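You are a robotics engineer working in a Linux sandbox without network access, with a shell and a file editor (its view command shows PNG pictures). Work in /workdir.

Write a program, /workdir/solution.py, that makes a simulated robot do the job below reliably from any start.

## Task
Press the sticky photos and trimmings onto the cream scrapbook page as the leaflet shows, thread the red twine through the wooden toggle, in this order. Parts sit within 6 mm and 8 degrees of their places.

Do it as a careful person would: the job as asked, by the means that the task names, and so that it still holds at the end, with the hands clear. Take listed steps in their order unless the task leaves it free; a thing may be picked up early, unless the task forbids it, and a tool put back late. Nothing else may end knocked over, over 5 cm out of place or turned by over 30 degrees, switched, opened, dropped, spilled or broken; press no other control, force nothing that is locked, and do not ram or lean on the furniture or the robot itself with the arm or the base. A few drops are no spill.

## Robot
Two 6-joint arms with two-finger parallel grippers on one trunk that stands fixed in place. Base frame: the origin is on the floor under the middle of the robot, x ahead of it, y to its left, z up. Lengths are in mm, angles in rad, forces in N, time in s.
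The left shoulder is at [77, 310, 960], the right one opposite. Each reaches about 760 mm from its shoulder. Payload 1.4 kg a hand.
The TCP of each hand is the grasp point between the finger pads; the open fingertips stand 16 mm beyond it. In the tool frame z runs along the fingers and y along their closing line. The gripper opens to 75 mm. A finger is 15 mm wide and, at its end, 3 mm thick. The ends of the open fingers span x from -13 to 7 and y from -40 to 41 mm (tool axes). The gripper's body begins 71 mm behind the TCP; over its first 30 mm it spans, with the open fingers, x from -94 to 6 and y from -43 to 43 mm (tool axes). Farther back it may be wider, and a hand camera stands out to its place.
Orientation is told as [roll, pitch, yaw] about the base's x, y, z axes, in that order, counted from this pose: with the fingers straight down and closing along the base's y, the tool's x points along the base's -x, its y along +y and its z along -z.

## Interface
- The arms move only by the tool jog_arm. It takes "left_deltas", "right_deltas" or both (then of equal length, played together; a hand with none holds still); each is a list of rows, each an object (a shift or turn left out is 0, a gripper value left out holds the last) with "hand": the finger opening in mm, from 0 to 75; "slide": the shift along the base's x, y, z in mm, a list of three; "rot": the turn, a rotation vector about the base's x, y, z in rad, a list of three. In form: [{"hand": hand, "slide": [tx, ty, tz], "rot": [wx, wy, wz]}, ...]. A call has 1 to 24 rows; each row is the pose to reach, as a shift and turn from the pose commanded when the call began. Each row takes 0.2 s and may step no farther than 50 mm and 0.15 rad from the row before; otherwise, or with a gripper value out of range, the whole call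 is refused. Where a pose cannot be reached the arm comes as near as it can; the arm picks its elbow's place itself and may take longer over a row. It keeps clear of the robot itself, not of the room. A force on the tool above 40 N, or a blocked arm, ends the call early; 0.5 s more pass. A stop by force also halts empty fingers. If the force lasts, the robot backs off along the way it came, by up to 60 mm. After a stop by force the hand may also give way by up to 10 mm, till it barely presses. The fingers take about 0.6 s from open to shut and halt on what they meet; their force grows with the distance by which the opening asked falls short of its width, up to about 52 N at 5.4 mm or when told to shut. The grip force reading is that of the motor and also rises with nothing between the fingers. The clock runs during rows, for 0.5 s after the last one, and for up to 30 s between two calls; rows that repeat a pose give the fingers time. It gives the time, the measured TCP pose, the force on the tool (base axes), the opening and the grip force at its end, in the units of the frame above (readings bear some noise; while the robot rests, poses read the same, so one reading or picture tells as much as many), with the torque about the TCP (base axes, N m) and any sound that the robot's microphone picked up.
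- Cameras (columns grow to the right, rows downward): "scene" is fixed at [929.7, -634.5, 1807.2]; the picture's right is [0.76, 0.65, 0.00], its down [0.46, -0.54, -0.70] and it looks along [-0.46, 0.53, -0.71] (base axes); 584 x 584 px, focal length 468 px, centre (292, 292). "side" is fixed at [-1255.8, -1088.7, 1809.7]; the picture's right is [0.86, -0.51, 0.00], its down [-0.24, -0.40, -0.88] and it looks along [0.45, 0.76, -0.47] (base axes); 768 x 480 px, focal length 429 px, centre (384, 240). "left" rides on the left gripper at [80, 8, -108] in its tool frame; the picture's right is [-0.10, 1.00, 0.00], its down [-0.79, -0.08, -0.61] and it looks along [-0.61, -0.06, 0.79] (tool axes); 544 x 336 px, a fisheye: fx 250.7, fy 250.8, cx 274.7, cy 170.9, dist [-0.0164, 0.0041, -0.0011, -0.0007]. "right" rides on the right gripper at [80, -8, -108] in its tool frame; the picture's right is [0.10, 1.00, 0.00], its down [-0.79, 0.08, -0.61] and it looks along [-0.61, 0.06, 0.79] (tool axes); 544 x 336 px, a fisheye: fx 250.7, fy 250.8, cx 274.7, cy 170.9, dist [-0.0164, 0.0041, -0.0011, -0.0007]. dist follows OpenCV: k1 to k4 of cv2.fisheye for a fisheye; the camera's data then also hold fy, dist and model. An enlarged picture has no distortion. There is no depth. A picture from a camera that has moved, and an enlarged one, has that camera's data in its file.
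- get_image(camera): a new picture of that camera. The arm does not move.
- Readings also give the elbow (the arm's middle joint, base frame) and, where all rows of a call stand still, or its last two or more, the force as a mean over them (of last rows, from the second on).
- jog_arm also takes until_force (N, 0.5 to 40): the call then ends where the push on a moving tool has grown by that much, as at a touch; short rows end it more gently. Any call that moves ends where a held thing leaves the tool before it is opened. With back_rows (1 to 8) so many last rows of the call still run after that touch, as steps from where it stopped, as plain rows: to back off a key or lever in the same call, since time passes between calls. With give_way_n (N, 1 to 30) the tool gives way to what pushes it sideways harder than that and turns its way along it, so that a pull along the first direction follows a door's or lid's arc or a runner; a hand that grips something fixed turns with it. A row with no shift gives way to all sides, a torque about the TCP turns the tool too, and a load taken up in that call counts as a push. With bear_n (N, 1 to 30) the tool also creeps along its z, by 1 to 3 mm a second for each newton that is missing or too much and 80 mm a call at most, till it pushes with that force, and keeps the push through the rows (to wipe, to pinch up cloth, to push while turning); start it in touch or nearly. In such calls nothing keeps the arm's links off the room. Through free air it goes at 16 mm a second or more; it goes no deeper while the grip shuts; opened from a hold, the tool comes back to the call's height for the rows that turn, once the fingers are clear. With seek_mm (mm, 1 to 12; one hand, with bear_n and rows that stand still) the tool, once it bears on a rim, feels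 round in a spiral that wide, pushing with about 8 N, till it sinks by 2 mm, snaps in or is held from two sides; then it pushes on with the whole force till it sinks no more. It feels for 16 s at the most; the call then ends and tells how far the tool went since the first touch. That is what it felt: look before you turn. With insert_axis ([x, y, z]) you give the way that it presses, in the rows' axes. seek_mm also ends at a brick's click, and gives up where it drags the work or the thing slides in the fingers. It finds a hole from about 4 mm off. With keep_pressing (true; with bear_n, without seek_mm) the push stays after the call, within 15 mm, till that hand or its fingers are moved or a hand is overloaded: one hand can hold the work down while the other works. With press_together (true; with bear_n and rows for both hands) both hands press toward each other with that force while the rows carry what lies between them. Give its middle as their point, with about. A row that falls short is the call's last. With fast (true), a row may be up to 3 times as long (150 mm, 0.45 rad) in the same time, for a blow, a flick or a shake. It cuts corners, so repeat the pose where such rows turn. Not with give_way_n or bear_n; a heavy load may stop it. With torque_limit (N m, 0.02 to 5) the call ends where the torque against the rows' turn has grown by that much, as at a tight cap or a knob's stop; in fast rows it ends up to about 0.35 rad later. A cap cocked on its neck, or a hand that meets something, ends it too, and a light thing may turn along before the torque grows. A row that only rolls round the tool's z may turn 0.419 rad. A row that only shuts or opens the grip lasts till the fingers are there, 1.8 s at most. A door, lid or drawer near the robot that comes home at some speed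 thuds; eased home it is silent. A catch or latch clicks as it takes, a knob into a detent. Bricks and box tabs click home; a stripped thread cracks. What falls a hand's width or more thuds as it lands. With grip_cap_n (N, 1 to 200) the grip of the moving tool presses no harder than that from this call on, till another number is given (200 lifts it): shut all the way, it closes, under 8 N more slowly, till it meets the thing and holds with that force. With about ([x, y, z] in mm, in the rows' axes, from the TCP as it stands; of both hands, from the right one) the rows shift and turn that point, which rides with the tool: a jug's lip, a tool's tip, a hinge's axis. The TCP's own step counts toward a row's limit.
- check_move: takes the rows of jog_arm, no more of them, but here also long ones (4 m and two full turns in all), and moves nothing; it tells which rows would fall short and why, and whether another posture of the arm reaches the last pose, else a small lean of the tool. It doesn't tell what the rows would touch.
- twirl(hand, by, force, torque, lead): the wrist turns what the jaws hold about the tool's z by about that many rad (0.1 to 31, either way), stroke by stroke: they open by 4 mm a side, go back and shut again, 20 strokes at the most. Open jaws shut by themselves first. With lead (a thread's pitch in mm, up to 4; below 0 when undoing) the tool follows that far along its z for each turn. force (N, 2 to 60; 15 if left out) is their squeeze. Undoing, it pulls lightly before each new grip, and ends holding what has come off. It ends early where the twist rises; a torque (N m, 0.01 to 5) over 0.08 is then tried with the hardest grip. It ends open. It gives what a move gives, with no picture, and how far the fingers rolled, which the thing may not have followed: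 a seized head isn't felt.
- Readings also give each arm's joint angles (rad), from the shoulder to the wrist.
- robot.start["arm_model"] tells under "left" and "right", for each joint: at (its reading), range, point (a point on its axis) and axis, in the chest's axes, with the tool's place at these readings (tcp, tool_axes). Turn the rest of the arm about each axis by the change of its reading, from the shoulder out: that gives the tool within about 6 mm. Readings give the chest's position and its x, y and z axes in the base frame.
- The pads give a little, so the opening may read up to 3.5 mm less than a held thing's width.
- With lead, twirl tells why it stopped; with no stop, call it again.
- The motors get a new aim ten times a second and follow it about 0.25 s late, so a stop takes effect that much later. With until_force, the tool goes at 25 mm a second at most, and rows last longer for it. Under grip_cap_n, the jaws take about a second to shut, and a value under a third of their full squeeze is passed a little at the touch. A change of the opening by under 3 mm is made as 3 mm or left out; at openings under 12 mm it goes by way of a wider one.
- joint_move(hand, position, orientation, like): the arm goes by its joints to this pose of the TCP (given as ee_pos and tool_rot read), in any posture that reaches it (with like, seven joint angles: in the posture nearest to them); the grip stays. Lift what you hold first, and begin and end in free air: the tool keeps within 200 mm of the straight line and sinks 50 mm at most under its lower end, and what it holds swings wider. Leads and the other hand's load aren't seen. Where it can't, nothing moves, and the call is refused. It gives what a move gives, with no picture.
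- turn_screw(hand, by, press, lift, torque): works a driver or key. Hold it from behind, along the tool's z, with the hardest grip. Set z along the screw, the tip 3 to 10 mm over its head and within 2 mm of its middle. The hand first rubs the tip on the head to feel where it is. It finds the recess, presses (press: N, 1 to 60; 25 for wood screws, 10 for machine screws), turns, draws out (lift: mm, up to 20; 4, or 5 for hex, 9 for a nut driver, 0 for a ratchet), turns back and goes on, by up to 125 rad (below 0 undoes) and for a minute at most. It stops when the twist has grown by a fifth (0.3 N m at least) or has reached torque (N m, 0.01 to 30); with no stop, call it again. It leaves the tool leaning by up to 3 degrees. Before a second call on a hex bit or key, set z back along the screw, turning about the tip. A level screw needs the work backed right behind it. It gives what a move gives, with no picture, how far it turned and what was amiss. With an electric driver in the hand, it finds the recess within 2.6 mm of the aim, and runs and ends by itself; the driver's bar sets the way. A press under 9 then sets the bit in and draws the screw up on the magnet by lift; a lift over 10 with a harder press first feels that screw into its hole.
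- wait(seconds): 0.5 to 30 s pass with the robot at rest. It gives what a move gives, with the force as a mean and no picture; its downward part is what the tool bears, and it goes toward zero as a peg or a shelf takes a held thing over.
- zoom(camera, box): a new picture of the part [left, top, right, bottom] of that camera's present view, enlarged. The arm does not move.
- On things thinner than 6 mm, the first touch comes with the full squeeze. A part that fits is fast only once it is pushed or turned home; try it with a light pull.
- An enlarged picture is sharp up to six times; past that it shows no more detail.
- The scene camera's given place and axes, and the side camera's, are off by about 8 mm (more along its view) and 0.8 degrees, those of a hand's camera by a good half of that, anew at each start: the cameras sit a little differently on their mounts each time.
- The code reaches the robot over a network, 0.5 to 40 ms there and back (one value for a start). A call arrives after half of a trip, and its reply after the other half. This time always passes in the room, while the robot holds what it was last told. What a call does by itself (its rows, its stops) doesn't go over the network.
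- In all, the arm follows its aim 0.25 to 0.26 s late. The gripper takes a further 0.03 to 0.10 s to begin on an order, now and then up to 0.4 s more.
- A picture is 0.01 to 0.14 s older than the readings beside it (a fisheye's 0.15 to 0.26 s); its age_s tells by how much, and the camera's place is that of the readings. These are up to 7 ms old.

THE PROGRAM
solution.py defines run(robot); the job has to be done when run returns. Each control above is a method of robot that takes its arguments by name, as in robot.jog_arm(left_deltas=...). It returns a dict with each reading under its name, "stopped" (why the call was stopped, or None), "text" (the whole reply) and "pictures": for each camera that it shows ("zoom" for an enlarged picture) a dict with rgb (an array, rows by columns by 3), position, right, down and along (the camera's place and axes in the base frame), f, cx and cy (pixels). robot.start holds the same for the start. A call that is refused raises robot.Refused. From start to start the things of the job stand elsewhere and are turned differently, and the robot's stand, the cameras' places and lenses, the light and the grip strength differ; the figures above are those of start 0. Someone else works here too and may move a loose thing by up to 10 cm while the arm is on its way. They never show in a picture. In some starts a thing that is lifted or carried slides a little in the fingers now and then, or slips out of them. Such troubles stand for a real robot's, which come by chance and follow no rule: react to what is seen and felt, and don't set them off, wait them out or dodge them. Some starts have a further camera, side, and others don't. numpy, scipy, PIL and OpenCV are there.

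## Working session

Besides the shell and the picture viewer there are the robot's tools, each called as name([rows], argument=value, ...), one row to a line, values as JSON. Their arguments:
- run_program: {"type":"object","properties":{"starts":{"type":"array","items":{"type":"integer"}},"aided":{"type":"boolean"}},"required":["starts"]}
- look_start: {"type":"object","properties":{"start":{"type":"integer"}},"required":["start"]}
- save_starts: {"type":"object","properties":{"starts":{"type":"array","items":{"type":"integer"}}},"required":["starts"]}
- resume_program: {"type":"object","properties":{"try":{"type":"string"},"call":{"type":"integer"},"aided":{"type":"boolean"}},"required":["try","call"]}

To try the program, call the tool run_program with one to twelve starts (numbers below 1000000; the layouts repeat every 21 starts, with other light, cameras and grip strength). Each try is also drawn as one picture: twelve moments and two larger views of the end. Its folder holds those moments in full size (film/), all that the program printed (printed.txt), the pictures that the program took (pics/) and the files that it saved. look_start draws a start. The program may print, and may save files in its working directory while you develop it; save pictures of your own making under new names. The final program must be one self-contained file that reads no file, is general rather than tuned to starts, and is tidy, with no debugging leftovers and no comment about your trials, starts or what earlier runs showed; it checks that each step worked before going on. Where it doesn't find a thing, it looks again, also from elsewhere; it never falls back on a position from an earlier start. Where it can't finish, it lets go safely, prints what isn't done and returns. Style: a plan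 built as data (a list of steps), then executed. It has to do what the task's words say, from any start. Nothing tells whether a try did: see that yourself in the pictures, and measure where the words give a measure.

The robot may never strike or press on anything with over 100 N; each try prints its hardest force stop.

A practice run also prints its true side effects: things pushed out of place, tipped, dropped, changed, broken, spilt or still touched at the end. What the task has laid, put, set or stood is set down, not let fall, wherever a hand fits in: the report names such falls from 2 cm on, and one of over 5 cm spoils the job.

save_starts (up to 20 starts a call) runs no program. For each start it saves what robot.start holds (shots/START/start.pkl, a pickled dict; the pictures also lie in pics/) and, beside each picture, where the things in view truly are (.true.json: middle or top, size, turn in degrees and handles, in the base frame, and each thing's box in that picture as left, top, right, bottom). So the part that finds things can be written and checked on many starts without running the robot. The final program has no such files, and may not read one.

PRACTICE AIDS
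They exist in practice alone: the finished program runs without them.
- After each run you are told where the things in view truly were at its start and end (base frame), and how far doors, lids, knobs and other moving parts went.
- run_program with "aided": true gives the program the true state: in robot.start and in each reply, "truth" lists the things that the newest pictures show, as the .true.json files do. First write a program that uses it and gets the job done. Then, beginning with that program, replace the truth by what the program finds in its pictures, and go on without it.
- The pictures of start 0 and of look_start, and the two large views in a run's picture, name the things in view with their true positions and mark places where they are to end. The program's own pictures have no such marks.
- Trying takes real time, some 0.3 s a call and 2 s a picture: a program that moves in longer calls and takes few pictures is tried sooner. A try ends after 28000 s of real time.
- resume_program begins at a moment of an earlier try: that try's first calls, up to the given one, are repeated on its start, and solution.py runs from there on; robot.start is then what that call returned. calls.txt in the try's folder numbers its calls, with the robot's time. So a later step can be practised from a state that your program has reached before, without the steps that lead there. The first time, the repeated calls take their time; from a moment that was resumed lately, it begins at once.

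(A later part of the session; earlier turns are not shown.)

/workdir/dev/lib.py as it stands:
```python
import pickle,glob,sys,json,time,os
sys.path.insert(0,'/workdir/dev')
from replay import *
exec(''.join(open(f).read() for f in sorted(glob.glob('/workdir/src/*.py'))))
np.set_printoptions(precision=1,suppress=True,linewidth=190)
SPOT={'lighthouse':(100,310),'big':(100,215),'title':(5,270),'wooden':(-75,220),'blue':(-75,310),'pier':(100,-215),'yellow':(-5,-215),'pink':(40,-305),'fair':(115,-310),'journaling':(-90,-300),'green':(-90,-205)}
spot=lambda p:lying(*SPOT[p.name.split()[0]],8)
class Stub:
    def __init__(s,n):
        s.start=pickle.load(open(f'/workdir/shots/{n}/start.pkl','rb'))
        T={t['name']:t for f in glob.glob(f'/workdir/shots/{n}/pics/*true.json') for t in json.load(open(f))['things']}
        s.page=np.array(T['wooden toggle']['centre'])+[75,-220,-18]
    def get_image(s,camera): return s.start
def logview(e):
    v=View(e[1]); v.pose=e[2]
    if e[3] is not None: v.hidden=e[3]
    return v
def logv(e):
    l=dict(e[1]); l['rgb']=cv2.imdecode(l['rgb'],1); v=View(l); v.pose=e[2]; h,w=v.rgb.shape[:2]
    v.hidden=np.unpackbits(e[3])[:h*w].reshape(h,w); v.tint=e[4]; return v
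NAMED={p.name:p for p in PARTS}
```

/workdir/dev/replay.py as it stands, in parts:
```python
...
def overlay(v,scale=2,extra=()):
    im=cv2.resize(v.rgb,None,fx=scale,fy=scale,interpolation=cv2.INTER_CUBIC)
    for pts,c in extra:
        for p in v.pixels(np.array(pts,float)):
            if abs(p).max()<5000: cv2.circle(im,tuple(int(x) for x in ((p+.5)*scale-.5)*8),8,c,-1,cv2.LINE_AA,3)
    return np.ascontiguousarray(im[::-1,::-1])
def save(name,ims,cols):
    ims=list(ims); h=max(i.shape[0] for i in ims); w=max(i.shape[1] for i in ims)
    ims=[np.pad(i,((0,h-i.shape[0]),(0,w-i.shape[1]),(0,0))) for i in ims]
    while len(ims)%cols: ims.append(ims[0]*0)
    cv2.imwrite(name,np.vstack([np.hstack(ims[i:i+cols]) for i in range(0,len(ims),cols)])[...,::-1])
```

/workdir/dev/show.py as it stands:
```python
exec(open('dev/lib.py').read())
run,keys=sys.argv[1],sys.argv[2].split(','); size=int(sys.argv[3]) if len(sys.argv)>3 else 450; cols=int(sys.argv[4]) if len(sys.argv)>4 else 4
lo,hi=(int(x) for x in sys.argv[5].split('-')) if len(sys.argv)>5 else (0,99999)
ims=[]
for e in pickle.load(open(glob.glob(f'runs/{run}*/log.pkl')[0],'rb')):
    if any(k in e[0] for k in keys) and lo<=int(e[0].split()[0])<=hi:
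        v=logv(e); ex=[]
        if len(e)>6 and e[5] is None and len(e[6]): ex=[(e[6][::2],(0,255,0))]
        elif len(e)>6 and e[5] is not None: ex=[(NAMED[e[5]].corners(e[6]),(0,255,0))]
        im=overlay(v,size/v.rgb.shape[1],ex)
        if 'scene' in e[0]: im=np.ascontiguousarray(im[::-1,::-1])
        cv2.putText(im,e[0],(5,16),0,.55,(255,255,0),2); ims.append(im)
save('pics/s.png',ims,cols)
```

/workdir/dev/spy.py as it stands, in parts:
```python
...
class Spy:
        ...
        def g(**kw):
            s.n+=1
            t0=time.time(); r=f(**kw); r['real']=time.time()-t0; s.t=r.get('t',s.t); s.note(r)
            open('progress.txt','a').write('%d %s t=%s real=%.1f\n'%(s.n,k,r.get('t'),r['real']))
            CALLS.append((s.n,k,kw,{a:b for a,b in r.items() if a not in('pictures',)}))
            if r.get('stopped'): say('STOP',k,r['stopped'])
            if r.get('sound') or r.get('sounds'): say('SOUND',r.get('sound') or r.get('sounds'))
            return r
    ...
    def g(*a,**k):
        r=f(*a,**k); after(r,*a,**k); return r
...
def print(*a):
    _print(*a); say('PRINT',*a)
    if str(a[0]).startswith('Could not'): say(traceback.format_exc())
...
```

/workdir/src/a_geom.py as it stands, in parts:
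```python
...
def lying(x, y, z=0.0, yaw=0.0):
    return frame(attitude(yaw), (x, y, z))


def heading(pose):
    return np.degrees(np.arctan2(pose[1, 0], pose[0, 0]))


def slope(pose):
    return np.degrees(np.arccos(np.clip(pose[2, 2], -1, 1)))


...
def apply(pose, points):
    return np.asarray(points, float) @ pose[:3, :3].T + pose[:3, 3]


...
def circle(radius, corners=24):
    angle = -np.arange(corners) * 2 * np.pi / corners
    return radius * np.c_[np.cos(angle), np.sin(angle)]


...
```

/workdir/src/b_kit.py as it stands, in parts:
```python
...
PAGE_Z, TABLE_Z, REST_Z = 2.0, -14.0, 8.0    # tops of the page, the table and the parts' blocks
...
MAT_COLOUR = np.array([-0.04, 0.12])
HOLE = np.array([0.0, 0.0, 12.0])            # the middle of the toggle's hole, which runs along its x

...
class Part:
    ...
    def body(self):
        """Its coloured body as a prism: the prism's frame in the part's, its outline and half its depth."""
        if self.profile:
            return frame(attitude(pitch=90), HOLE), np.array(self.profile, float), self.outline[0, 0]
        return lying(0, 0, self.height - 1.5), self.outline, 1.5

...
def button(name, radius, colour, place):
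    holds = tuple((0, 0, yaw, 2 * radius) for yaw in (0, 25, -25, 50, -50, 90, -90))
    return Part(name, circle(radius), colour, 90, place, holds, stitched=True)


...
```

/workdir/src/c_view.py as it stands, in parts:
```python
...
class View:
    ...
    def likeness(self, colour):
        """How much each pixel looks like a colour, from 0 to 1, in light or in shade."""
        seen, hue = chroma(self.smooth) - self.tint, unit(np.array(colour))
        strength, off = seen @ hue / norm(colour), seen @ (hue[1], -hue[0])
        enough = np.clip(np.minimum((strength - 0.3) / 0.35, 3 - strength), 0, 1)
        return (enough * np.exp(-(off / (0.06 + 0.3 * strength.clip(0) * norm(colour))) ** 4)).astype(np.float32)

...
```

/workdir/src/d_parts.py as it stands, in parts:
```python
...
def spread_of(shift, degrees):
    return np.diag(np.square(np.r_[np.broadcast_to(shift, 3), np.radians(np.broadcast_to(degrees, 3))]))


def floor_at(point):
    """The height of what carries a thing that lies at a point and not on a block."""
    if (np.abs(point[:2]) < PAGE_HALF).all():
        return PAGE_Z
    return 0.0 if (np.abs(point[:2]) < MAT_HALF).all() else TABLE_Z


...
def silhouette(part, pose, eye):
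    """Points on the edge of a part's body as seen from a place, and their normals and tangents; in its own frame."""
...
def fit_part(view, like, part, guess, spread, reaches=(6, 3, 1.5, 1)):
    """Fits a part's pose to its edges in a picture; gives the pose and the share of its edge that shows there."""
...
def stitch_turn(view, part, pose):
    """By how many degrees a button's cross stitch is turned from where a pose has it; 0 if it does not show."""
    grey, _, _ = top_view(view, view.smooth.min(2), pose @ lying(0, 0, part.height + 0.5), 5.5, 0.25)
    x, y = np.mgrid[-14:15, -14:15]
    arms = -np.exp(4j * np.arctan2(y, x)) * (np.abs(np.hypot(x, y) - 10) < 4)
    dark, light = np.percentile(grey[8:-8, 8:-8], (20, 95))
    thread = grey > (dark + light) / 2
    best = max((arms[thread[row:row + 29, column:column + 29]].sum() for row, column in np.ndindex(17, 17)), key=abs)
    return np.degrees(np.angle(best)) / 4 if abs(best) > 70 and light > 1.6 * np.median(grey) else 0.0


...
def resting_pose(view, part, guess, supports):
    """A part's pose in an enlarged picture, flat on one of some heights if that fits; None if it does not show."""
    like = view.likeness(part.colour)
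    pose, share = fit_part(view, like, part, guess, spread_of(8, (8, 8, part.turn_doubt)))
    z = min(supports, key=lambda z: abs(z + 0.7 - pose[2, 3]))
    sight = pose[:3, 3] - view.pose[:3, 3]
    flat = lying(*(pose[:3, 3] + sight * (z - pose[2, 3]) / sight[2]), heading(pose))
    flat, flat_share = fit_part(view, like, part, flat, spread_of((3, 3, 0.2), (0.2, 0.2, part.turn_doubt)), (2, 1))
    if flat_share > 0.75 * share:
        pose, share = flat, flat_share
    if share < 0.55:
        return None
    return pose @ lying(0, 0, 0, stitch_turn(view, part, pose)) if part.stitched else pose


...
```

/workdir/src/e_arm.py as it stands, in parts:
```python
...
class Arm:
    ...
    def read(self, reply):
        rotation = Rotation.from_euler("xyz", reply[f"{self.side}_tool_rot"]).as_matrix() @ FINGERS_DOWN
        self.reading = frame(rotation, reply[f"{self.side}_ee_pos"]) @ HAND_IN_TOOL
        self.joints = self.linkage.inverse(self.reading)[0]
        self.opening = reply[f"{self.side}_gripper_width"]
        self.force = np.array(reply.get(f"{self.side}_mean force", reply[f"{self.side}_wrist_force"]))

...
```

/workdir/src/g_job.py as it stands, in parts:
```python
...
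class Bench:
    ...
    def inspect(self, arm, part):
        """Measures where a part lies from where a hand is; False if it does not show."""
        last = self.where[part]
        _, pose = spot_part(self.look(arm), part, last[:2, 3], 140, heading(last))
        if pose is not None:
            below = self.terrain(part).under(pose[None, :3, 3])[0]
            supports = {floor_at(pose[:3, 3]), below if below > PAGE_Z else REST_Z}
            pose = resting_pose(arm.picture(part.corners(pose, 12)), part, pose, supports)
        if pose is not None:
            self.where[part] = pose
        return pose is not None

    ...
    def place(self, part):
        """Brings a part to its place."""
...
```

run_program(starts=[1,7,15,17], aided=true)

```text
start 1: the program ran to its end; ended at 761 s after 708 calls; force stops 0; side effects: none; picture: runs/032_start1/film.png
truly, at the start (base frame, mm): big wheel photo middle [595.0, 45.0, 766.0], turned -90.0 degrees; pier photo middle [595.0, -385.0, 766.0], turned -90.0 degrees; lighthouse photo middle [595.0, 140.0, 766.0], turned -90.0 degrees; title banner middle [500.0, 100.0, 766.0], turned -90.0 degrees; journaling tag middle [405.0, -470.0, 766.0], turned -90.0 degrees; fair ticket middle [610.0, -480.0, 766.0], turned -90.0 degrees; pink heart middle [534.0, -475.0, 766.0], turned -90.0 degrees; yellow star middle [492.0, -385.0, 766.0], turned -90.0 degrees; stitched green button middle [405.0, -375.0, 766.0], turned -90.0 degrees; stitched blue button middle [420.0, 140.0, 766.0], turned -90.0 degrees; wooden toggle middle [420.0, 50.0, 772.0], turned -90.0 degrees; red twine middle [612.0, 312.0, 745.0]; scrapbook page middle [495.0, -170.0, 755.0], turned -90.0 degrees; black project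 board middle [495.0, -170.0, 751.0], turned -90.0 degrees
truly, at the end (base frame, mm): big wheel photo middle [509.0, -79.0, 759.0], turned -84.0 degrees; pier photo middle [517.0, -169.0, 759.0], turned -90.0 degrees; lighthouse photo middle [509.0, -262.0, 759.0], turned -96.0 degrees; title banner middle [602.0, -170.0, 759.0], turned -90.0 degrees; journaling tag middle [411.0, -257.0, 759.0], turned -98.0 degrees; fair ticket middle [432.0, -174.0, 759.0], turned -98.0 degrees; pink heart middle [602.0, -54.0, 759.0], turned -78.0 degrees; yellow star middle [602.0, -286.0, 759.0], turned -90.0 degrees; stitched green button middle [405.0, -375.0, 766.0], turned -90.0 degrees; stitched blue button middle [410.0, -275.0, 767.0], turned -95.0 degrees; wooden toggle middle [413.0, -80.0, 766.0], turned -90.0 degrees; red twine middle [612.0, 312.0, 745.0]; scrapbook page middle [495.0, -169.0, 755.0], turned -90.0 degrees; black project board middle [495.0, -170.0, 751.0], turned -90.0 degrees
Could not press the blue button onto the page: no hand can bring the blue button to its place
Could not press the blue button onto the page: no hand can bring the blue button to its place
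Could not press the blue button onto the page: no hand can bring the blue button to its place
Not done: press the blue button onto the page; press the green button onto the page; check the page before threading; take the twine; put the twine's tip through the toggle; feed the twine through the toggle; check the finished page; check the twine; take the hands away

start 7: the program ran to its end; ended at 574 s after 528 calls; force stops 0; side effects: none; picture: runs/032_start7/film.png
truly, at the start (base frame, mm): big wheel photo middle [495.0, -5.0, 766.0], turned -90.0 degrees; pier photo middle [495.0, -435.0, 766.0], turned -90.0 degrees; lighthouse photo middle [495.0, 90.0, 766.0], turned -90.0 degrees; title banner middle [400.0, 50.0, 766.0], turned -90.0 degrees; journaling tag middle [305.0, -520.0, 766.0], turned -90.0 degrees; fair ticket middle [510.0, -530.0, 766.0], turned -90.0 degrees; pink heart middle [434.0, -525.0, 766.0], turned -90.0 degrees; yellow star middle [393.0, -435.0, 766.0], turned -90.0 degrees; stitched green button middle [305.0, -425.0, 766.0], turned -90.0 degrees; stitched blue button middle [320.0, 90.0, 766.0], turned -90.0 degrees; wooden toggle middle [320.0, 0.0, 772.0], turned -90.0 degrees; red twine middle [512.0, 262.0, 745.0]; scrapbook page middle [395.0, -220.0, 755.0], turned -90.0 degrees; black project board middle [395.0, -220.0, 751.0], turned -90.0 degrees; page leaflet middle [717.0, -197.0, 873.0], turned -100.0 degrees
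truly, at the end (base frame, mm): big wheel photo middle [409.0, -128.0, 759.0], turned -84.0 degrees; pier photo middle [414.0, -220.0, 759.0], turned -90.0 degrees; lighthouse photo middle [409.0, -312.0, 759.0], turned -96.0 degrees; title banner middle [502.0, -220.0, 759.0], turned -90.0 degrees; journaling tag middle [310.0, -309.0, 759.0], turned -98.0 degrees; fair ticket middle [332.0, -222.0, 759.0], turned -98.0 degrees; pink heart middle [500.0, -106.0, 759.0], turned -78.0 degrees; yellow star middle [502.0, -337.0, 759.0], turned -90.0 degrees; stitched green button middle [305.0, -425.0, 766.0], turned -90.0 degrees; stitched blue button middle [307.0, -325.0, 767.0], turned -93.0 degrees; wooden toggle middle [315.0, -132.0, 766.0], turned -90.0 degrees; red twine middle [512.0, 262.0, 745.0]; scrapbook page middle [395.0, -220.0, 755.0], turned -90.0 degrees; black project board middle [395.0, -220.0, 751.0], turned -90.0 degrees
Could not press the blue button onto the page: no hand can bring the blue button to its place
Could not press the blue button onto the page: no hand can bring the blue button to its place
Could not press the blue button onto the page: no hand can bring the blue button to its place
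Not done: press the blue button onto the page; press the green button onto the page; check the page before threading; take the twine; put the twine's tip through the toggle; feed the twine through the toggle; check the finished page; check the twine; take the hands away

start 15: the program ran to its end; ended at 617 s after 582 calls; force stops 0; side effects: none; picture: runs/032_start15/film.png
truly, at the start (base frame, mm): big wheel photo middle [545.0, 195.0, 766.0], turned -90.0 degrees; pier photo middle [545.0, -235.0, 766.0], turned -90.0 degrees; lighthouse photo middle [545.0, 290.0, 766.0], turned -90.0 degrees; title banner middle [450.0, 250.0, 766.0], turned -90.0 degrees; journaling tag middle [355.0, -320.0, 766.0], turned -90.0 degrees; fair ticket middle [560.0, -330.0, 766.0], turned -90.0 degrees; pink heart middle [484.0, -325.0, 766.0], turned -90.0 degrees; yellow star middle [442.0, -235.0, 766.0], turned -90.0 degrees; stitched green button middle [355.0, -225.0, 766.0], turned -90.0 degrees; stitched blue button middle [370.0, 290.0, 766.0], turned -90.0 degrees; wooden toggle middle [370.0, 200.0, 772.0], turned -90.0 degrees; red twine middle [562.0, 462.0, 745.0]; scrapbook page middle [445.0, -20.0, 755.0], turned -90.0 degrees; black project board middle [445.0, -20.0, 751.0], turned -90.0 degrees
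truly, at the end (base frame, mm): big wheel photo middle [462.0, 71.0, 759.0], turned -84.0 degrees; pier photo middle [468.0, -20.0, 759.0], turned -90.0 degrees; lighthouse photo middle [461.0, -115.0, 759.0], turned -96.0 degrees; title banner middle [553.0, -20.0, 759.0], turned -90.0 degrees; journaling tag middle [360.0, -109.0, 760.0], turned -98.0 degrees; fair ticket middle [383.0, -21.0, 760.0], turned -98.0 degrees; pink heart middle [553.0, 95.0, 760.0], turned -78.0 degrees; yellow star middle [556.0, -135.0, 759.0], turned -90.0 degrees; stitched green button middle [355.0, -225.0, 766.0], turned -90.0 degrees; stitched blue button middle [358.0, -126.0, 767.0], turned -94.0 degrees; wooden toggle middle [365.0, 68.0, 766.0], turned -90.0 degrees; red twine middle [562.0, 462.0, 745.0]; scrapbook page middle [445.0, -20.0, 755.0], turned -90.0 degrees; black project board middle [445.0, -20.0, 751.0], turned -90.0 degrees; page leaflet middle [790.0, 4.0, 873.0], turned -75.0 degrees
Could not press the blue button onto the page: no hand can bring the blue button to its place
Could not press the blue button onto the page: the way is out of the left arm's reach
Could not press the blue button onto the page: the way is out of the left arm's reach
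Not done: press the blue button onto the page; press the green button onto the page; check the page before threading; take the twine; put the twine's tip through the toggle; feed the twine through the toggle; check the finished page; check the twine; take the hands away

start 17: the program ran to its end; ended at 615 s after 579 calls; force stops 0; side effects: none; picture: runs/032_start17/film.png
truly, at the start (base frame, mm): big wheel photo middle [495.0, 95.0, 766.0], turned -90.0 degrees; pier photo middle [495.0, -335.0, 766.0], turned -90.0 degrees; lighthouse photo middle [495.0, 190.0, 766.0], turned -90.0 degrees; title banner middle [400.0, 150.0, 766.0], turned -90.0 degrees; journaling tag middle [305.0, -420.0, 766.0], turned -90.0 degrees; fair ticket middle [510.0, -430.0, 766.0], turned -90.0 degrees; pink heart middle [434.0, -425.0, 766.0], turned -90.0 degrees; yellow star middle [393.0, -335.0, 766.0], turned -90.0 degrees; stitched green button middle [305.0, -325.0, 766.0], turned -90.0 degrees; stitched blue button middle [320.0, 190.0, 766.0], turned -90.0 degrees; wooden toggle middle [320.0, 100.0, 772.0], turned -90.0 degrees; red twine middle [512.0, 362.0, 745.0]; scrapbook page middle [395.0, -120.0, 755.0], turned -90.0 degrees; black project board middle [395.0, -120.0, 751.0], turned -90.0 degrees
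truly, at the end (base frame, mm): big wheel photo middle [408.0, -27.0, 759.0], turned -85.0 degrees; pier photo middle [417.0, -120.0, 759.0], turned -90.0 degrees; lighthouse photo middle [410.0, -212.0, 759.0], turned -96.0 degrees; title banner middle [501.0, -119.0, 759.0], turned -90.0 degrees; journaling tag middle [310.0, -208.0, 760.0], turned -98.0 degrees; fair ticket middle [332.0, -122.0, 759.0], turned -98.0 degrees; pink heart middle [501.0, -4.0, 759.0], turned -78.0 degrees; yellow star middle [502.0, -236.0, 759.0], turned -90.0 degrees; stitched green button middle [305.0, -325.0, 766.0], turned -90.0 degrees; stitched blue button middle [310.0, -223.0, 767.0], turned -93.0 degrees; wooden toggle middle [316.0, -35.0, 766.0], turned -90.0 degrees; red twine middle [512.0, 362.0, 745.0]; scrapbook page middle [395.0, -120.0, 755.0], turned -90.0 degrees; black project board middle [395.0, -120.0, 751.0], turned -90.0 degrees
Could not press the blue button onto the page: no hand can bring the blue button to its place
Could not press the blue button onto the page: no hand can bring the blue button to its place
Could not press the blue button onto the page: no hand can bring the blue button to its place
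Not done: press the blue button onto the page; press the green button onto the page; check the page before threading; take the twine; put the twine's tip through the toggle; feed the twine through the toggle; check the finished page; check the twine; take the hands away
```

```bash
cd /workdir; for n in 1 7 15 17; do echo "== $n"; ls -la --time-style=+%T runs/032_start$n/start.pkl runs/032_start$n/progress.txt | awk '{print $6}' | tr '\n' ' '; grep "DONE\|STOP\|SOUND\|NOT LOC" runs/032_start$n/trace.txt | cut -c1-150; done; grep -A14 "DONE wooden" runs/032_start17/trace.txt | cut -c1-200
```

```text
== 1
05:16:56 04:32:51  139   155 DONE lighthouse photo off [ 0.2  0.3 -0.  -0.2  0.1] true [0. 0. 3. 0. 0.]
 192   209 DONE pier photo off [0.2 1.3 0.2 0.1 0.1] true [0. 1. 3. 0. 0.]
 246   272 DONE big wheel photo off [ 0.5 -1.   0.1 -0.4  0.1] true [ 0. -1.  3. -0.  0.]
 296   325 DONE fair ticket off [-0.5 -1.6  0.   0.2  0. ] true [-1. -2.  3.  0.  0.]
 334   368 DONE journaling tag off [-0.1  0.8  0.   0.1  0.1] true [0. 0. 3. 0. 0.]
 385   419 DONE yellow star off [-0.6  0.   0.1 -0.1  0.1] true [1. 0. 3. 0. 0.]
 476   506 DONE pink heart off [ 1.8  0.4  0.  -0.5  0. ] true [1. 0. 3. 0. 0.]
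 589   630 DONE title banner off [ 1.5 -0.2 -0.   0.   0. ] true [1. 0. 3. 0. 0.]
 654   701 DONE wooden toggle off [-1.5  2.   0.   0.1  0. ] true [-2.  2. 10.  0.  0.]
== 7
04:55:52 04:32:50   72    94 DONE lighthouse photo off [ 0.8  0.4  0.1 -0.   0. ] true [1. 0. 3. 0. 0.]
 114   136 DONE pier photo off [-2.5 -0.1  0.   0.1  0. ] true [-2.  0.  3.  0.  0.]
 158   180 DONE big wheel photo off [ 0.9  0.3  0.1 -0.   0.1] true [ 0.  0.  3. -0.  0.]
 210   236 DONE fair ticket off [-0.5  1.2  0.1 -0.2  0. ] true [-1.  1.  3.  0.  0.]
 262   293 DONE journaling tag off [-0.3  0.1  0.1 -0.1  0.1] true [-1. -1.  3.  0.  0.]
 311   342 DONE yellow star off [-0.7 -0.1  0.1 -0.   0. ] true [1. 0. 3. 0. 0.]
 412   448 DONE pink heart off [ 0.1 -0.9  0.  -0.2  0. ] true [-1. -2.  3.  0.  0.]
 460   498 DONE title banner off [1.2 0.4 0.1 0.2 0.1] true [1. 0. 3. 0. 0.]
 499   537 DONE wooden toggle off [ 0.7  0.4 -0.  -0.4  0. ] true [ 0.  0. 10.  0.  0.]
== 15
05:02:54 04:32:51   75    94 DONE lighthouse photo off [ 1.4 -2.5  0.1 -0.   0.1] true [ 1. -3.  3.  0.  0.]
 135   155 DONE pier photo off [-0.1 -0.3  0.3  0.   0.1] true [0. 0. 3. 0. 0.]
 187   209 DONE big wheel photo off [ 2.4 -1.   2.4 -0.   0.3] true [ 3. -1.  3. -0.  0.]
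 229   256 DONE fair ticket off [-0.6  1.8  0.1  0.4  0. ] true [-1.  1.  4.  0.  0.]
 309   332 DONE journaling tag off [-1.3 -0.2  0.1 -0.1  0.1] true [-1. -1.  4.  0.  0.]
 355   376 DONE yellow star off [ 2.5  1.5  0.1 -0.3  0.1] true [5. 1. 3. 0. 0.]
 444   470 DONE pink heart off [ 3.  -1.1  0.   0.   0. ] true [ 2. -1.  4.  0.  0.]
 493   526 DONE title banner off [ 1.9 -0.3  0.1 -0.3  0.1] true [2. 0. 3. 0. 0.]
 547   582 DONE wooden toggle off [ 0.6 -0.4 -0.   0.4  0. ] true [ 0.  0. 10.  0.  0.]
== 17
05:03:34 04:32:51   92   110 DONE lighthouse photo off [1.3 0.2 0.1 0.  0. ] true [1. 0. 3. 0. 0.]
 135   153 DONE pier photo off [0.1 0.3 0.3 0.1 0.1] true [0. 0. 3. 0. 0.]
 181   206 DONE big wheel photo off [-0.5  1.   0.  -1.   0.1] true [-1.  1.  3. -1.  0.]
 224   252 DONE fair ticket off [-0.4  0.3  0.1 -0.2  0.1] true [-1.  0.  3.  0.  0.]
 318   340 DONE journaling tag off [-1.3 -0.2  0.1 -0.2  0. ] true [-1. -1.  4.  0.  0.]
 359   379 DONE yellow star off [-0.6  0.1  0.1 -0.1  0.1] true [1. 0. 3. 0. 0.]
 411   433 DONE pink heart off [ 1.8 -0.2  0.  -0.6  0. ] true [1. 0. 3. 0. 0.]
 460   484 DONE title banner off [0.7 0.7 0.1 0.1 0. ] true [0. 0. 3. 0. 0.]
 526   556 DONE wooden toggle off [ 1.1 -2.4 -0.   0.   0. ] true [ 1. -3. 10.  0.  0.]
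 526   556 DONE wooden toggle off [ 1.1 -2.4 -0.   0.   0. ] true [ 1. -3. 10.  0.  0.]
 526   556 route blue button right hand [ 0.8  1.   3.1 50.  25. ] to [ -86.4 -104.8    9.    -4.     0. ] lean 0
 531   561   rest blue button [-75.9 310.    9.4  -0.6   2.8] true [-75. 310.  12.   0.   0.]
 543   575   pick True open 23.2 miss [2.8 0.7 1.6]
 548   582   held blue button [ -82.6 -105.6   38.1   -4.     0.6] moved [ 0.5 -1.7  0.2  0.1  0.3 -0. ] true [ -81. -104.   41.   -4.    2.]
 554   586   held blue button [ -87.  -106.    14.2   -4.     0.6] moved [-0.  -0.3  0.1 -0.6 -0.1  0. ] true [ -85. -104.   17.   -3.    3.]
 562   596   set True open 35.3
 566   598   rest blue button [ -85.  -102.2    8.9   -2.3    3.5] true [ -85. -103.   13.   -3.    0.]
 574   608   push True right [ -85.7 -102.9   16.9   16.5    0.4] F [ 0.9 -0.1 14.5]
 578   610   rest blue button [ -81.  -101.2    2.    -4.     0. ] true [ -85. -103.   13.   -3.    0.]
 578   610 PRINT Could not press the blue button onto the page: no hand can bring the blue button to its place
 578   610 Traceback (most recent call last):
  File "solution.py", line 1633, in run
    step.action(*step.arguments)
    ~~~~~~~~~~~^^^^^^^^^^^^^^^^^
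```

```bash
cd /workdir && for n in 1 7 15; do grep -A16 "DONE wooden" runs/032_start$n/trace.txt | grep -v "File\|Trace\|step\.\|~~" | cut -c1-170; done; sed -i "s#glob.glob(f'runs/{run}\*/log.pkl')#glob.glob(f'runs/{run}*/log.pkl' if '_' not in run else f'runs/{run}/log.pkl')#" dev/show.py; python dev/show.py 032_start17 "blue" 400 5
```

```text
 654   701 DONE wooden toggle off [-1.5  2.   0.   0.1  0. ] true [-2.  2. 10.  0.  0.]
 654   701 route blue button right hand [ 0.8  1.   3.1 50.  25. ] to [ -86.4 -104.8    9.    -4.     0. ] lean 0
 658   705   rest blue button [-76.1 309.7   9.7   0.6   2.8] true [-75. 310.  12.   0.   0.]
 675   723   pick True open 23.1 miss [ 1.8 -1.4  1.2]
 680   731   held blue button [ -82.5 -105.2   34.4   -4.2    0.1] moved [ 0.6 -2.3 -0.   0.2  0.5 -0. ] true [ -81. -104.   37.   -5.    3.]
 686   735   held blue button [ -86.3 -105.2   13.5   -4.2    0.3] moved [ 0.1 -0.1 -0.1 -0.5 -0.  -0. ] true [ -85. -104.   16.   -5.    3.]
 690   740   set True open 35.1
 694   742   rest blue button [ -84.9 -104.8    9.    -5.1    3.5] true [ -85. -105.   13.   -5.    0.]
 703   753   push True right [ -85.6 -105.    17.1    2.1    0.4] F [ 1.4 -0.2 14.7]
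 707   756   rest blue button [ -80.7 -104.8    2.    -5.4    0. ] true [ -85. -105.   13.   -5.    0.]
 707   756 PRINT Could not press the blue button onto the page: no hand can bring the blue button to its place
    r=f(*a,**k); after(r,*a,**k); return r
 499   537 DONE wooden toggle off [ 0.7  0.4 -0.  -0.4  0. ] true [ 0.  0. 10.  0.  0.]
 499   537 route blue button right hand [0. 0. 1. 0. 0.] to [ -86.4 -104.8    9.    -4.     0. ] lean 0
 503   541   rest blue button [-74.9 310.6   8.    0.1   0. ] true [-75. 310.  12.   0.   0.]
 508   548   pick True open 22.9 miss [-0.7  0.2 -0.8]
 513   555   held blue button [ -86.9 -102.2   33.6   -3.7    2.9] moved [ 1.   0.5 -0.   0.2  2.7  0. ] true [ -88. -103.   38.   -4.    0.]
 517   558   held blue button [ -87.1 -103.7   14.1   -3.9    2.6] moved [-0.3 -0.  -0.2 -0.3  2.4 -0. ] true [ -88. -104.   19.   -4.    3.]
 523   565   set True open 34.8
 527   567   rest blue button [ -82.9 -105.     2.    -3.5    0. ] true [ -88. -105.   13.   -3.    0.]
 527   567 PRINT Could not press the blue button onto the page: no hand can bring the blue button to its place
    r=f(*a,**k); after(r,*a,**k); return r
    self.place(part)
 547   582 DONE wooden toggle off [ 0.6 -0.4 -0.   0.4  0. ] true [ 0.  0. 10.  0.  0.]
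 547   582 route blue button left hand [ 0.8  0.   2.3  0.  15. ] to [ -86.4 -104.8    9.    -4.     0. ] lean 0
 551   586   rest blue button [-75.  310.5   8.   -0.1   0. ] true [-75. 310.  12.   0.   0.]
 556   592   pick True open 23.2 miss [-2.6  0.4 -2.3]
 561   600   held blue button [ -84.4 -104.5   39.4   -3.8    3.1] moved [ 0.  -0.1  0.1 -1.1 -2.5  0. ] true [ -84. -105.   43.   -4.    1.]
 568   605   held blue button [ -88.2 -104.    14.    -4.     1.2] moved [-0.1  0.3  0.2  0.9 -0.3 -0. ] true [ -88. -104.   17.   -4.    3.]
 578   615   set True open 35.2
 581   617   spot blue button 1.29 [ -85.5 -106.5    6.9   -4.     0.2]
 582   617   rest blue button [ -83.4 -106.5    6.7   -6.6    1.1] true [ -87. -106.   13.   -4.    0.]
 582   617 PRINT Could not press the blue button onto the page: no hand can bring the blue button to its place
    r=f(*a,**k); after(r,*a,**k); return r
```

View /workdir/pics/s.png

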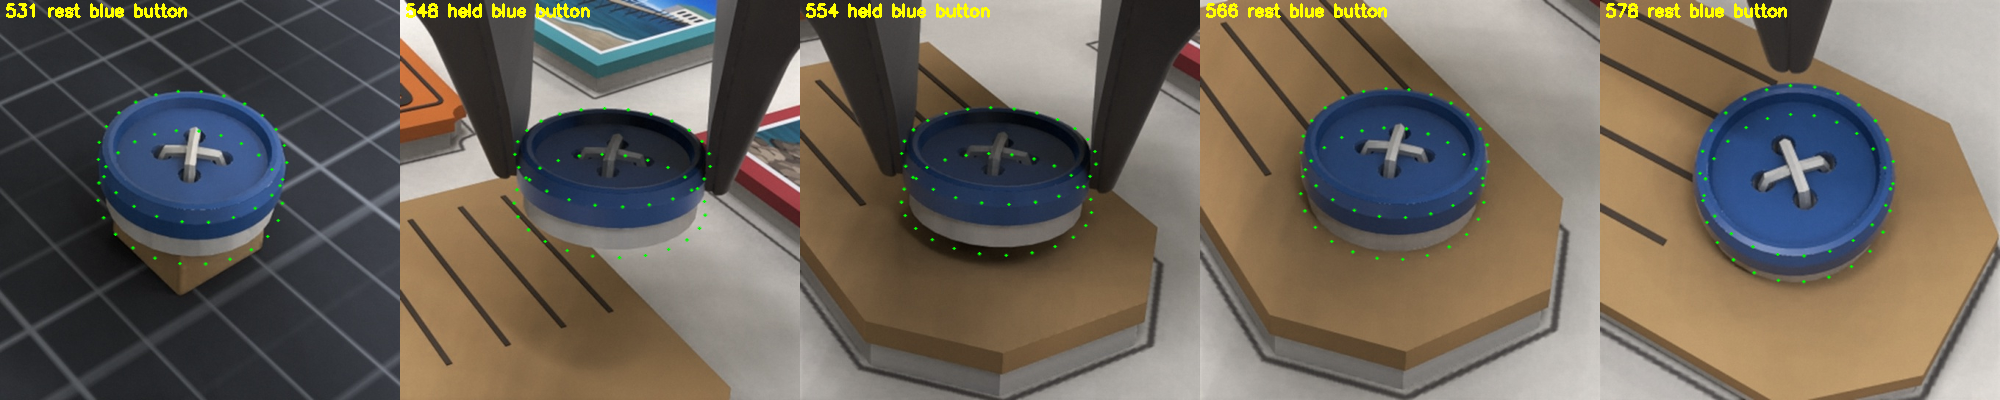

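```bash
cd /workdir && cat > dev/t28.py <<'E'
exec(open('dev/lib.py').read())
ims=[]
for f in sorted(glob.glob('runs/032*/log.pkl'))+glob.glob('runs/024_start5/log.pkl'):
    for e in pickle.load(open(f,'rb')):
        if 'rest' in e[0] and 'button' in e[0]:
            v=logv(e); p=NAMED[e[5]]; g=e[6]; z=8 if abs(g[1,3])>150 else p.place[2]
            like=v.likeness(p.colour)
            pose,share=fit_part(v,like,p,g,spread_of(8,(8,8,.1)))
            s=pose[:3,3]-v.pose[:3,3]; flat=lying(*(pose[:3,3]+s*(z-pose[2,3])/s[2]),heading(pose))
            flat,fs=fit_part(v,like,p,flat,spread_of((3,3,.2),(.2,.2,.1)),(2,1))
            print(f[5:16],e[0],'free',np.r_[pose[:3,3],slope(pose)],'%.2f'%share,'flat',flat[:3,3],'%.2f'%fs)
            pts=apply(flat,silhouette(p,flat,v.pose[:3,3])[0])
            ims.append(overlay(v,330/v.rgb.shape[1],[(pts,(0,255,0))]))
save('pics/s.png',ims,6)
E
python dev/t28.py
```

```text
032_start1/ 658 rest blue button free [-75.9 310.    9.5   3.1] 1.00 flat [-75.4 310.5   8. ] 0.67
032_start1/ 694 rest blue button free [ -85.  -105.     9.2    3.3] 0.79 flat [ -84.8 -104.5    9. ] 0.58
032_start1/ 707 rest blue button free [ -82.  -104.6    4.7    1.3] 0.94 flat [ -84. -105.    9.] 0.83
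032_start15 551 rest blue button free [-75.  310.5   8.6   2.6] 1.00 flat [-75.  310.5   8. ] 0.88
032_start15 582 rest blue button free [ -83.6 -106.6    6.5    2.6] 0.88 flat [ -86.1 -106.     9. ] 0.54
032_start17 531 rest blue button free [-75.8 310.    9.4   2.9] 1.00 flat [-75.4 310.5   8. ] 0.71
032_start17 566 rest blue button free [ -85.  -102.1    8.8    3.5] 0.92 flat [ -84.9 -102.     9. ] 0.58
032_start17 578 rest blue button free [ -82.6 -101.4    5.1    0.6] 0.95 flat [ -84.3 -102.3    9. ] 0.85
032_start7/ 503 rest blue button free [-74.7 310.6   8.4   2.5] 1.00 flat [-74.9 310.6   8. ] 0.96
032_start7/ 527 rest blue button free [ -85.4 -104.9    5.6    0.5] 0.96 flat [ -87.3 -104.8    9. ] 0.92
024_start5/ 612 rest blue button free [-75.8 310.7   9.3   3. ] 1.00 flat [-75.1 310.5   8. ] 0.67
024_start5/ 635 rest green button free [ -89.5 -204.5    8.1    4.6] 1.00 flat [ -89.5 -204.4    8. ] 0.79
024_start5/ 657 rest green button free [-112.4   -1.1    0.7    2. ] 0.96 flat [-113.1   -1.4    2. ] 1.00
024_start5/ 670 rest green button free [-113.2   -1.3    2.     2.9] 1.00 flat [-112.8   -1.2    2. ] 1.00
```

View /workdir/pics/s.png

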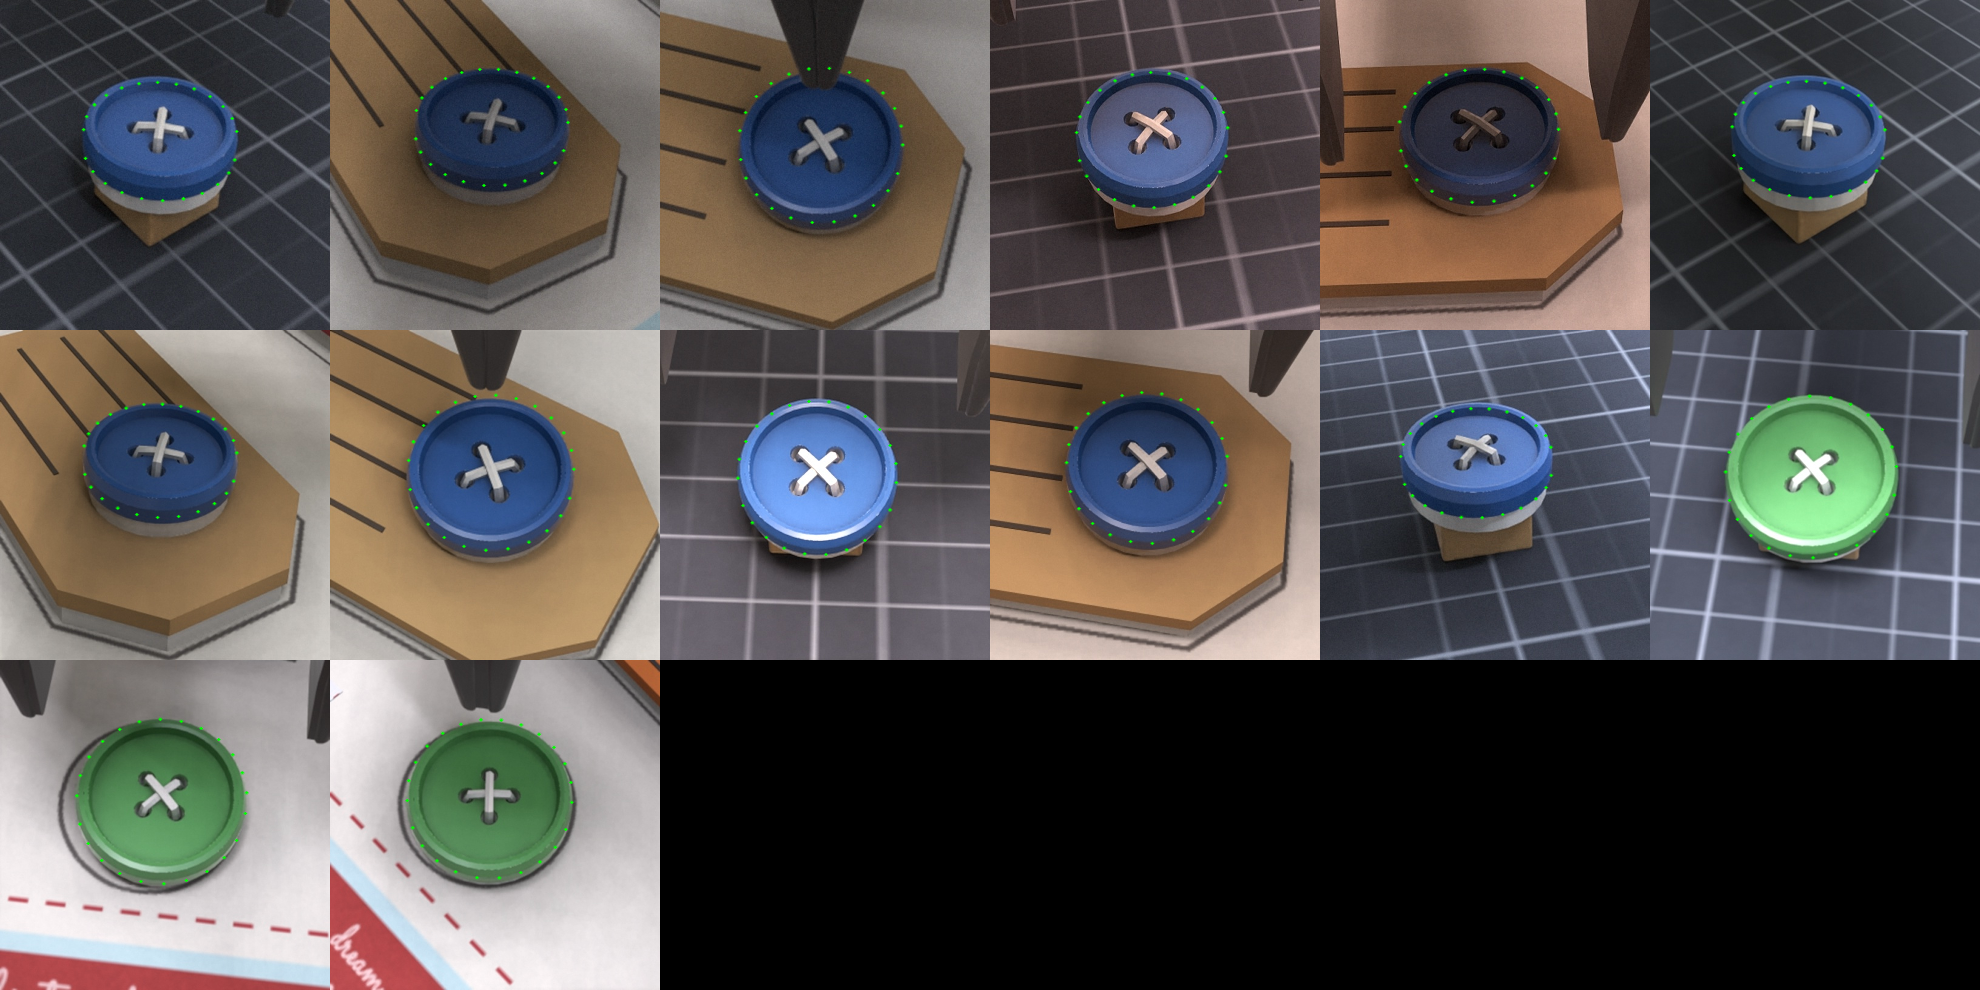

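```bash
cd /workdir && python - <<'E'
def sub(f,a,b):
    s=open('src/'+f).read(); assert s.count(a)==1,(f,a,s.count(a)); open('src/'+f,'w').write(s.replace(a,b))
sub('b_kit.py','return lying(0, 0, self.height - 1.5), self.outline, 1.5','return lying(0, 0, (self.height + PAD) / 2), self.outline, (self.height - PAD) / 2')
sub('b_kit.py','''HOLE = np.array''','''PAD = 4.0                                    # thickness of the sticky pad under each part
HOLE = np.array''')
sub('b_kit.py','return Part(name, circle(radius), colour, 90, place, holds, stitched=True)','return Part(name, circle(radius - 0.15), colour, 90, place, holds, 8, stitched=True)')
sub('d_parts.py','part.height + 0.5), 5.5','part.height - 0.5), 5.5')
E
python dev/t28.py
```

```text
032_start1/ 658 rest blue button free [-75.7 310.2   8.6   1.2] 1.00 flat [-75.5 310.4   8. ] 0.96
032_start1/ 694 rest blue button free [ -84.5 -104.2    7.7    2. ] 0.88 flat [ -85.6 -105.6    9. ] 0.83
032_start1/ 707 rest blue button free [ -82.6 -104.7    4.8    2. ] 1.00 flat [ -84.1 -105.2    9. ] 0.83
032_start15 551 rest blue button free [-75.3 310.6   8.4   0.7] 1.00 flat [-75.2 310.6   8. ] 1.00
032_start15 582 rest blue button free [ -82.5 -107.     4.6    3.5] 0.88 flat [ -87.1 -105.9    9. ] 0.58
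032_start17 531 rest blue button free [-76.1 309.6   9.    0.7] 1.00 flat [-75.5 310.3   8. ] 1.00
032_start17 566 rest blue button free [ -84.8 -101.9    7.9    1.5] 0.92 flat [ -85.8 -103.1    9. ] 0.88
032_start17 578 rest blue button free [ -82.9 -101.5    4.7    1.8] 1.00 flat [ -84.4 -102.4    9. ] 0.70
032_start7/ 503 rest blue button free [-75.  310.7   8.2   1.2] 1.00 flat [-75.1 310.6   8. ] 1.00
032_start7/ 527 rest blue button free [ -85.5 -104.9    4.9    1.9] 1.00 flat [ -88.3 -104.8    9. ] 0.62
024_start5/ 612 rest blue button free [-75.3 310.6   8.3   1.1] 1.00 flat [-75.3 310.6   8. ] 1.00
024_start5/ 635 rest green button free [ -89.8 -204.6    8.     3.5] 1.00 flat [ -90.  -204.6    8. ] 0.96
024_start5/ 657 rest green button free [-112.1   -1.1   -0.6    2. ] 1.00 flat [-113.5   -1.2    2. ] 0.83
024_start5/ 670 rest green button free [-113.1   -1.2    1.3    2.8] 1.00 flat [-112.9   -1.3    2. ] 1.00
```

```bash
cd /workdir && python - <<'E'
def sub(f,a,b):
    s=open('src/'+f).read(); assert s.count(a)==1,(f,a,s.count(a)); open('src/'+f,'w').write(s.replace(a,b))
sub('d_parts.py','''    if flat_share > 0.75 * share:
        pose, share = flat, flat_share
    if share < 0.55:
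        return None
''','''    if max(share, flat_share) < 0.55:
        return None
    if flat_share > share * (0.75 if slope(pose) > 4.5 else 0.5):
        pose = flat
''')
sub('g_job.py','''            supports = {floor_at(pose[:3, 3]), below if below > PAGE_Z else REST_Z}
''','''            supports = {below, REST_Z} if below == 0 else {below}
''')
E
grep -A60 "DONE wooden" runs/032_start15/trace.txt | tail -42 | cut -c1-150; echo; grep -v "held\|rest" runs/032_start1/trace.txt | sed -n 1,200p | cut -c1-140 | grep -v "DONE\|spot" | head -70
```

```text
  File "solution.py", line 1286, in place
    carry = choose_route(self.arms, self.terrain(part), part, self.where[part])
  File "solution.py", line 1685, in g
    r=f(*a,**k); after(r,*a,**k); return r
  File "solution.py", line 1080, in choose_route
    raise Failed(f"no hand can bring the {part.name} to its place")
<run_path>.Failed: no hand can bring the blue button to its place

 582   617 PRINT Could not press the blue button onto the page: the way is out of the left arm's reach
 582   617 Traceback (most recent call last):
  File "solution.py", line 1633, in run
    step.action(*step.arguments)
    ~~~~~~~~~~~^^^^^^^^^^^^^^^^^
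  File "solution.py", line 1685, in g
    r=f(*a,**k); after(r,*a,**k); return r
  File "solution.py", line 1314, in stick
    if self.press(part) and part.sits(self.where[part], FAIR):
       ~~~~~~~~~~^^^^^^
  File "solution.py", line 1298, in press
    self.use(arm).travel(at_level(hand, HOVER_Z), 0)
    ~~~~~~~~^^^^^
  File "solution.py", line 1126, in use
    other.park()
    ~~~~~~~~~~^^
  File "solution.py", line 963, in park
    self.rise()
    ~~~~~~~~~^^
  File "solution.py", line 969, in rise
    self.move(at_level(self.pose, z), step=12, learn=False)
    ~~~~~~~~~^^^^^^^^^^^^^^^^^^^^^^^^^^^^^^^^^^^^^^^^^^^^^^
  File "solution.py", line 920, in move
    complete = self.follow(self.line(pose, step), opening, learn)
                           ~~~~~~~~~^^^^^^^^^^^^
  File "solution.py", line 915, in line
    raise Failed(f"the way is out of the {self.side} arm's reach")
<run_path>.Failed: the way is out of the left arm's reach

 582   617 PRINT Could not press the blue button onto the page: the way is out of the left arm's reach
 582   617 Traceback (most recent call last):
  File "solution.py", line 1633, in run
    step.action(*step.arguments)
    ~~~~~~~~~~~^^^^^^^^^^^^^^^^^

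  15    24 calibrated right [-83.6 -10.6 131.4] [ 1.3 -0.6]
  25    37 calibrated left [-82.5   5.5 125.2] [ 6.6 -4.2]
  25    37 route lighthouse photo left hand [ 1.   0.   2.7  0.  20. ] to [-85. 105.   2.   0.   0.] lean 0
  55    68   pick True open 53.6 miss [ 2.7 -1.3  3.1]
  77    90   set True open 65.5
  81    93 route lighthouse photo right hand [0. 0. 1. 0. 0.] to [ 14. -92.   2.  -6.   0.] lean 0
  94   111   pick True open 53.8 miss [0.6 0.6 0.9]
 117   133   set True open 65.8
 135   153   push True right [ 13.6 -92.1   8.5   3.1   0.4] F [ 1.7 -0.  15. ]
 139   155 route pier photo right hand [ 1.   0.   2.7  0.  20. ] to [22.  0.  2.  0.  0.] lean 0
 150   167   pick True open 53.6 miss [-1.1  1.  -3.2]
 173   190   set True open 65.5
 188   206   push True right [25.4  3.9  8.5 39.1  4.8] F [-0.3 -0.7 14.8]
 192   209 route big wheel photo left hand [ 1.7  0.   3.9  0.  35. ] to [14. 92.  2.  6.  0.] lean 0
 211   234   pick True open 53.3 miss [-0.1  0.2 -1.3]
 228   250   set True open 65.3
 242   269   push True right [17.7 92.3  9.2 24.6 14.9] F [-1.7 -0.8 16.5]
 246   272 route fair ticket right hand [ 1.5  0.   3.5  0.  30. ] to [-62.  -2.   2.  -8.   0.] lean 0
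 257   286   pick True open 53.6 miss [ 1.5  0.1 -2.3]
 275   305   set True open 65.0
 292   322   push True right [-63.   -3.3   8.9  16.4   0.3] F [ 1.3  0.4 14.5]
 296   325 route journaling tag right hand [  0.   2.   1. -90.   0.] to [-84. -88.   2.  -8.   0.] lean 0
 305   338   pick True open 41.6 miss [ 0.4  0.3 -1.5]
 318   350   set True open 53.6
 329   364   push True right [-84.4 -87.3   8.9   4.1   0.1] F [ 0.7 -0.3 15.2]
 334   368 route yellow star right hand [ 1.7 -2.   2.7 18.  20. ] to [ 106. -116.    2.    0.    0.] lean 0
 349   384   pick True open 44.7 miss [-0.7 -0.7 -1.7]
 366   399   set True open 56.4
 381   416   push True right [ 107.2 -115.5    9.    -0.2   19.5] F [-1.7 -0.5 17.5]
 385   419 route pink heart right hand [ 8.7  0.   3.9  0.  35. ] to [106. 116.   2.  12.   0.] lean 0
 402   437   pick True open 40.8 miss [ 0.3 -0.2 -0.7]
 419   455   set True open 52.8
 423   457 route pink heart right hand [ 8.7  0.   3.9  0.  35. ] to [106. 116.   2.  12.   0.] lean 0
 436   471   pick True open 41.1 miss [ 0.4  0.4 -0.4]
 456   488   set True open 52.8
 472   503   push True right [108.4 117.3   9.1  22.9  34.4] F [-5.8 -2.3 20.2]
 476   506 route title banner left hand [  0.   -0.5   1.9 -90.   10. ] to [-115.   60.    2.    0.    0.] lean 0
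 493   530   pick True open 33.5 miss [-0.1 -0.5 -0.3]
 518   555   set True open 45.5
 522   557 route title banner right hand [ 0.   1.   2.7 90.  20. ] to [106.   0.   2.   0.   0.] lean 10
 541   583   pick True open 33.3 miss [-0.   0.1 -0.2]
 572   613   set True open 45.2
 585   628   push True right [109.3   0.5   9.3  11.4  24.5] F [-3.4 -0.6 17.6]
 589   630 route wooden toggle left hand [ 0.5  0.   6.9  0.  10. ] to [-80.  88.   2.   0.   0.] lean 0
 599   646   pick True open 39.5 miss [ 0.3 -0.1  0.3]
 636   680   set True open 51.5
 650   699   push True right [-80.8  89.9  21.9  29.5   0.5] F [ 1.   0.3 14.6]
 654   701 route blue button right hand [ 0.8  1.   3.1 50.  25. ] to [ -86.4 -104.8    9.    -4.     0. ] lean 0
 675   723   pick True open 23.1 miss [ 1.8 -1.4  1.2]
 690   740   set True open 35.1
 703   753   push True right [ -85.6 -105.    17.1    2.1    0.4] F [ 1.4 -0.2 14.7]
 707   756 PRINT Could not press the blue button onto the page: no hand can bring the blue button to its place
 707   756 Traceback (most recent call last):
  File "solution.py", line 1633, in run
    step.action(*step.arguments)
    ~~~~~~~~~~~^^^^^^^^^^^^^^^^^
  File "solution.py", line 1685, in g
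    r=f(*a,**k); after(r,*a,**k); return r
  File "solution.py", line 1313, in stick
    self.place(part)
    ~~~~~~~~~~^^^^^^
  File "solution.py", line 1286, in place
    carry = choose_route(self.arms, self.terrain(part), part, self.where[part])
  File "solution.py", line 1685, in g
    r=f(*a,**k); after(r,*a,**k); return r
  File "solution.py", line 1080, in choose_route
    raise Failed(f"no hand can bring the {part.name} to its place")
<run_path>.Failed: no hand can bring the blue button to its place

 707   756 PRINT Could not press the blue button onto the page: no hand can bring the blue button to its place
```

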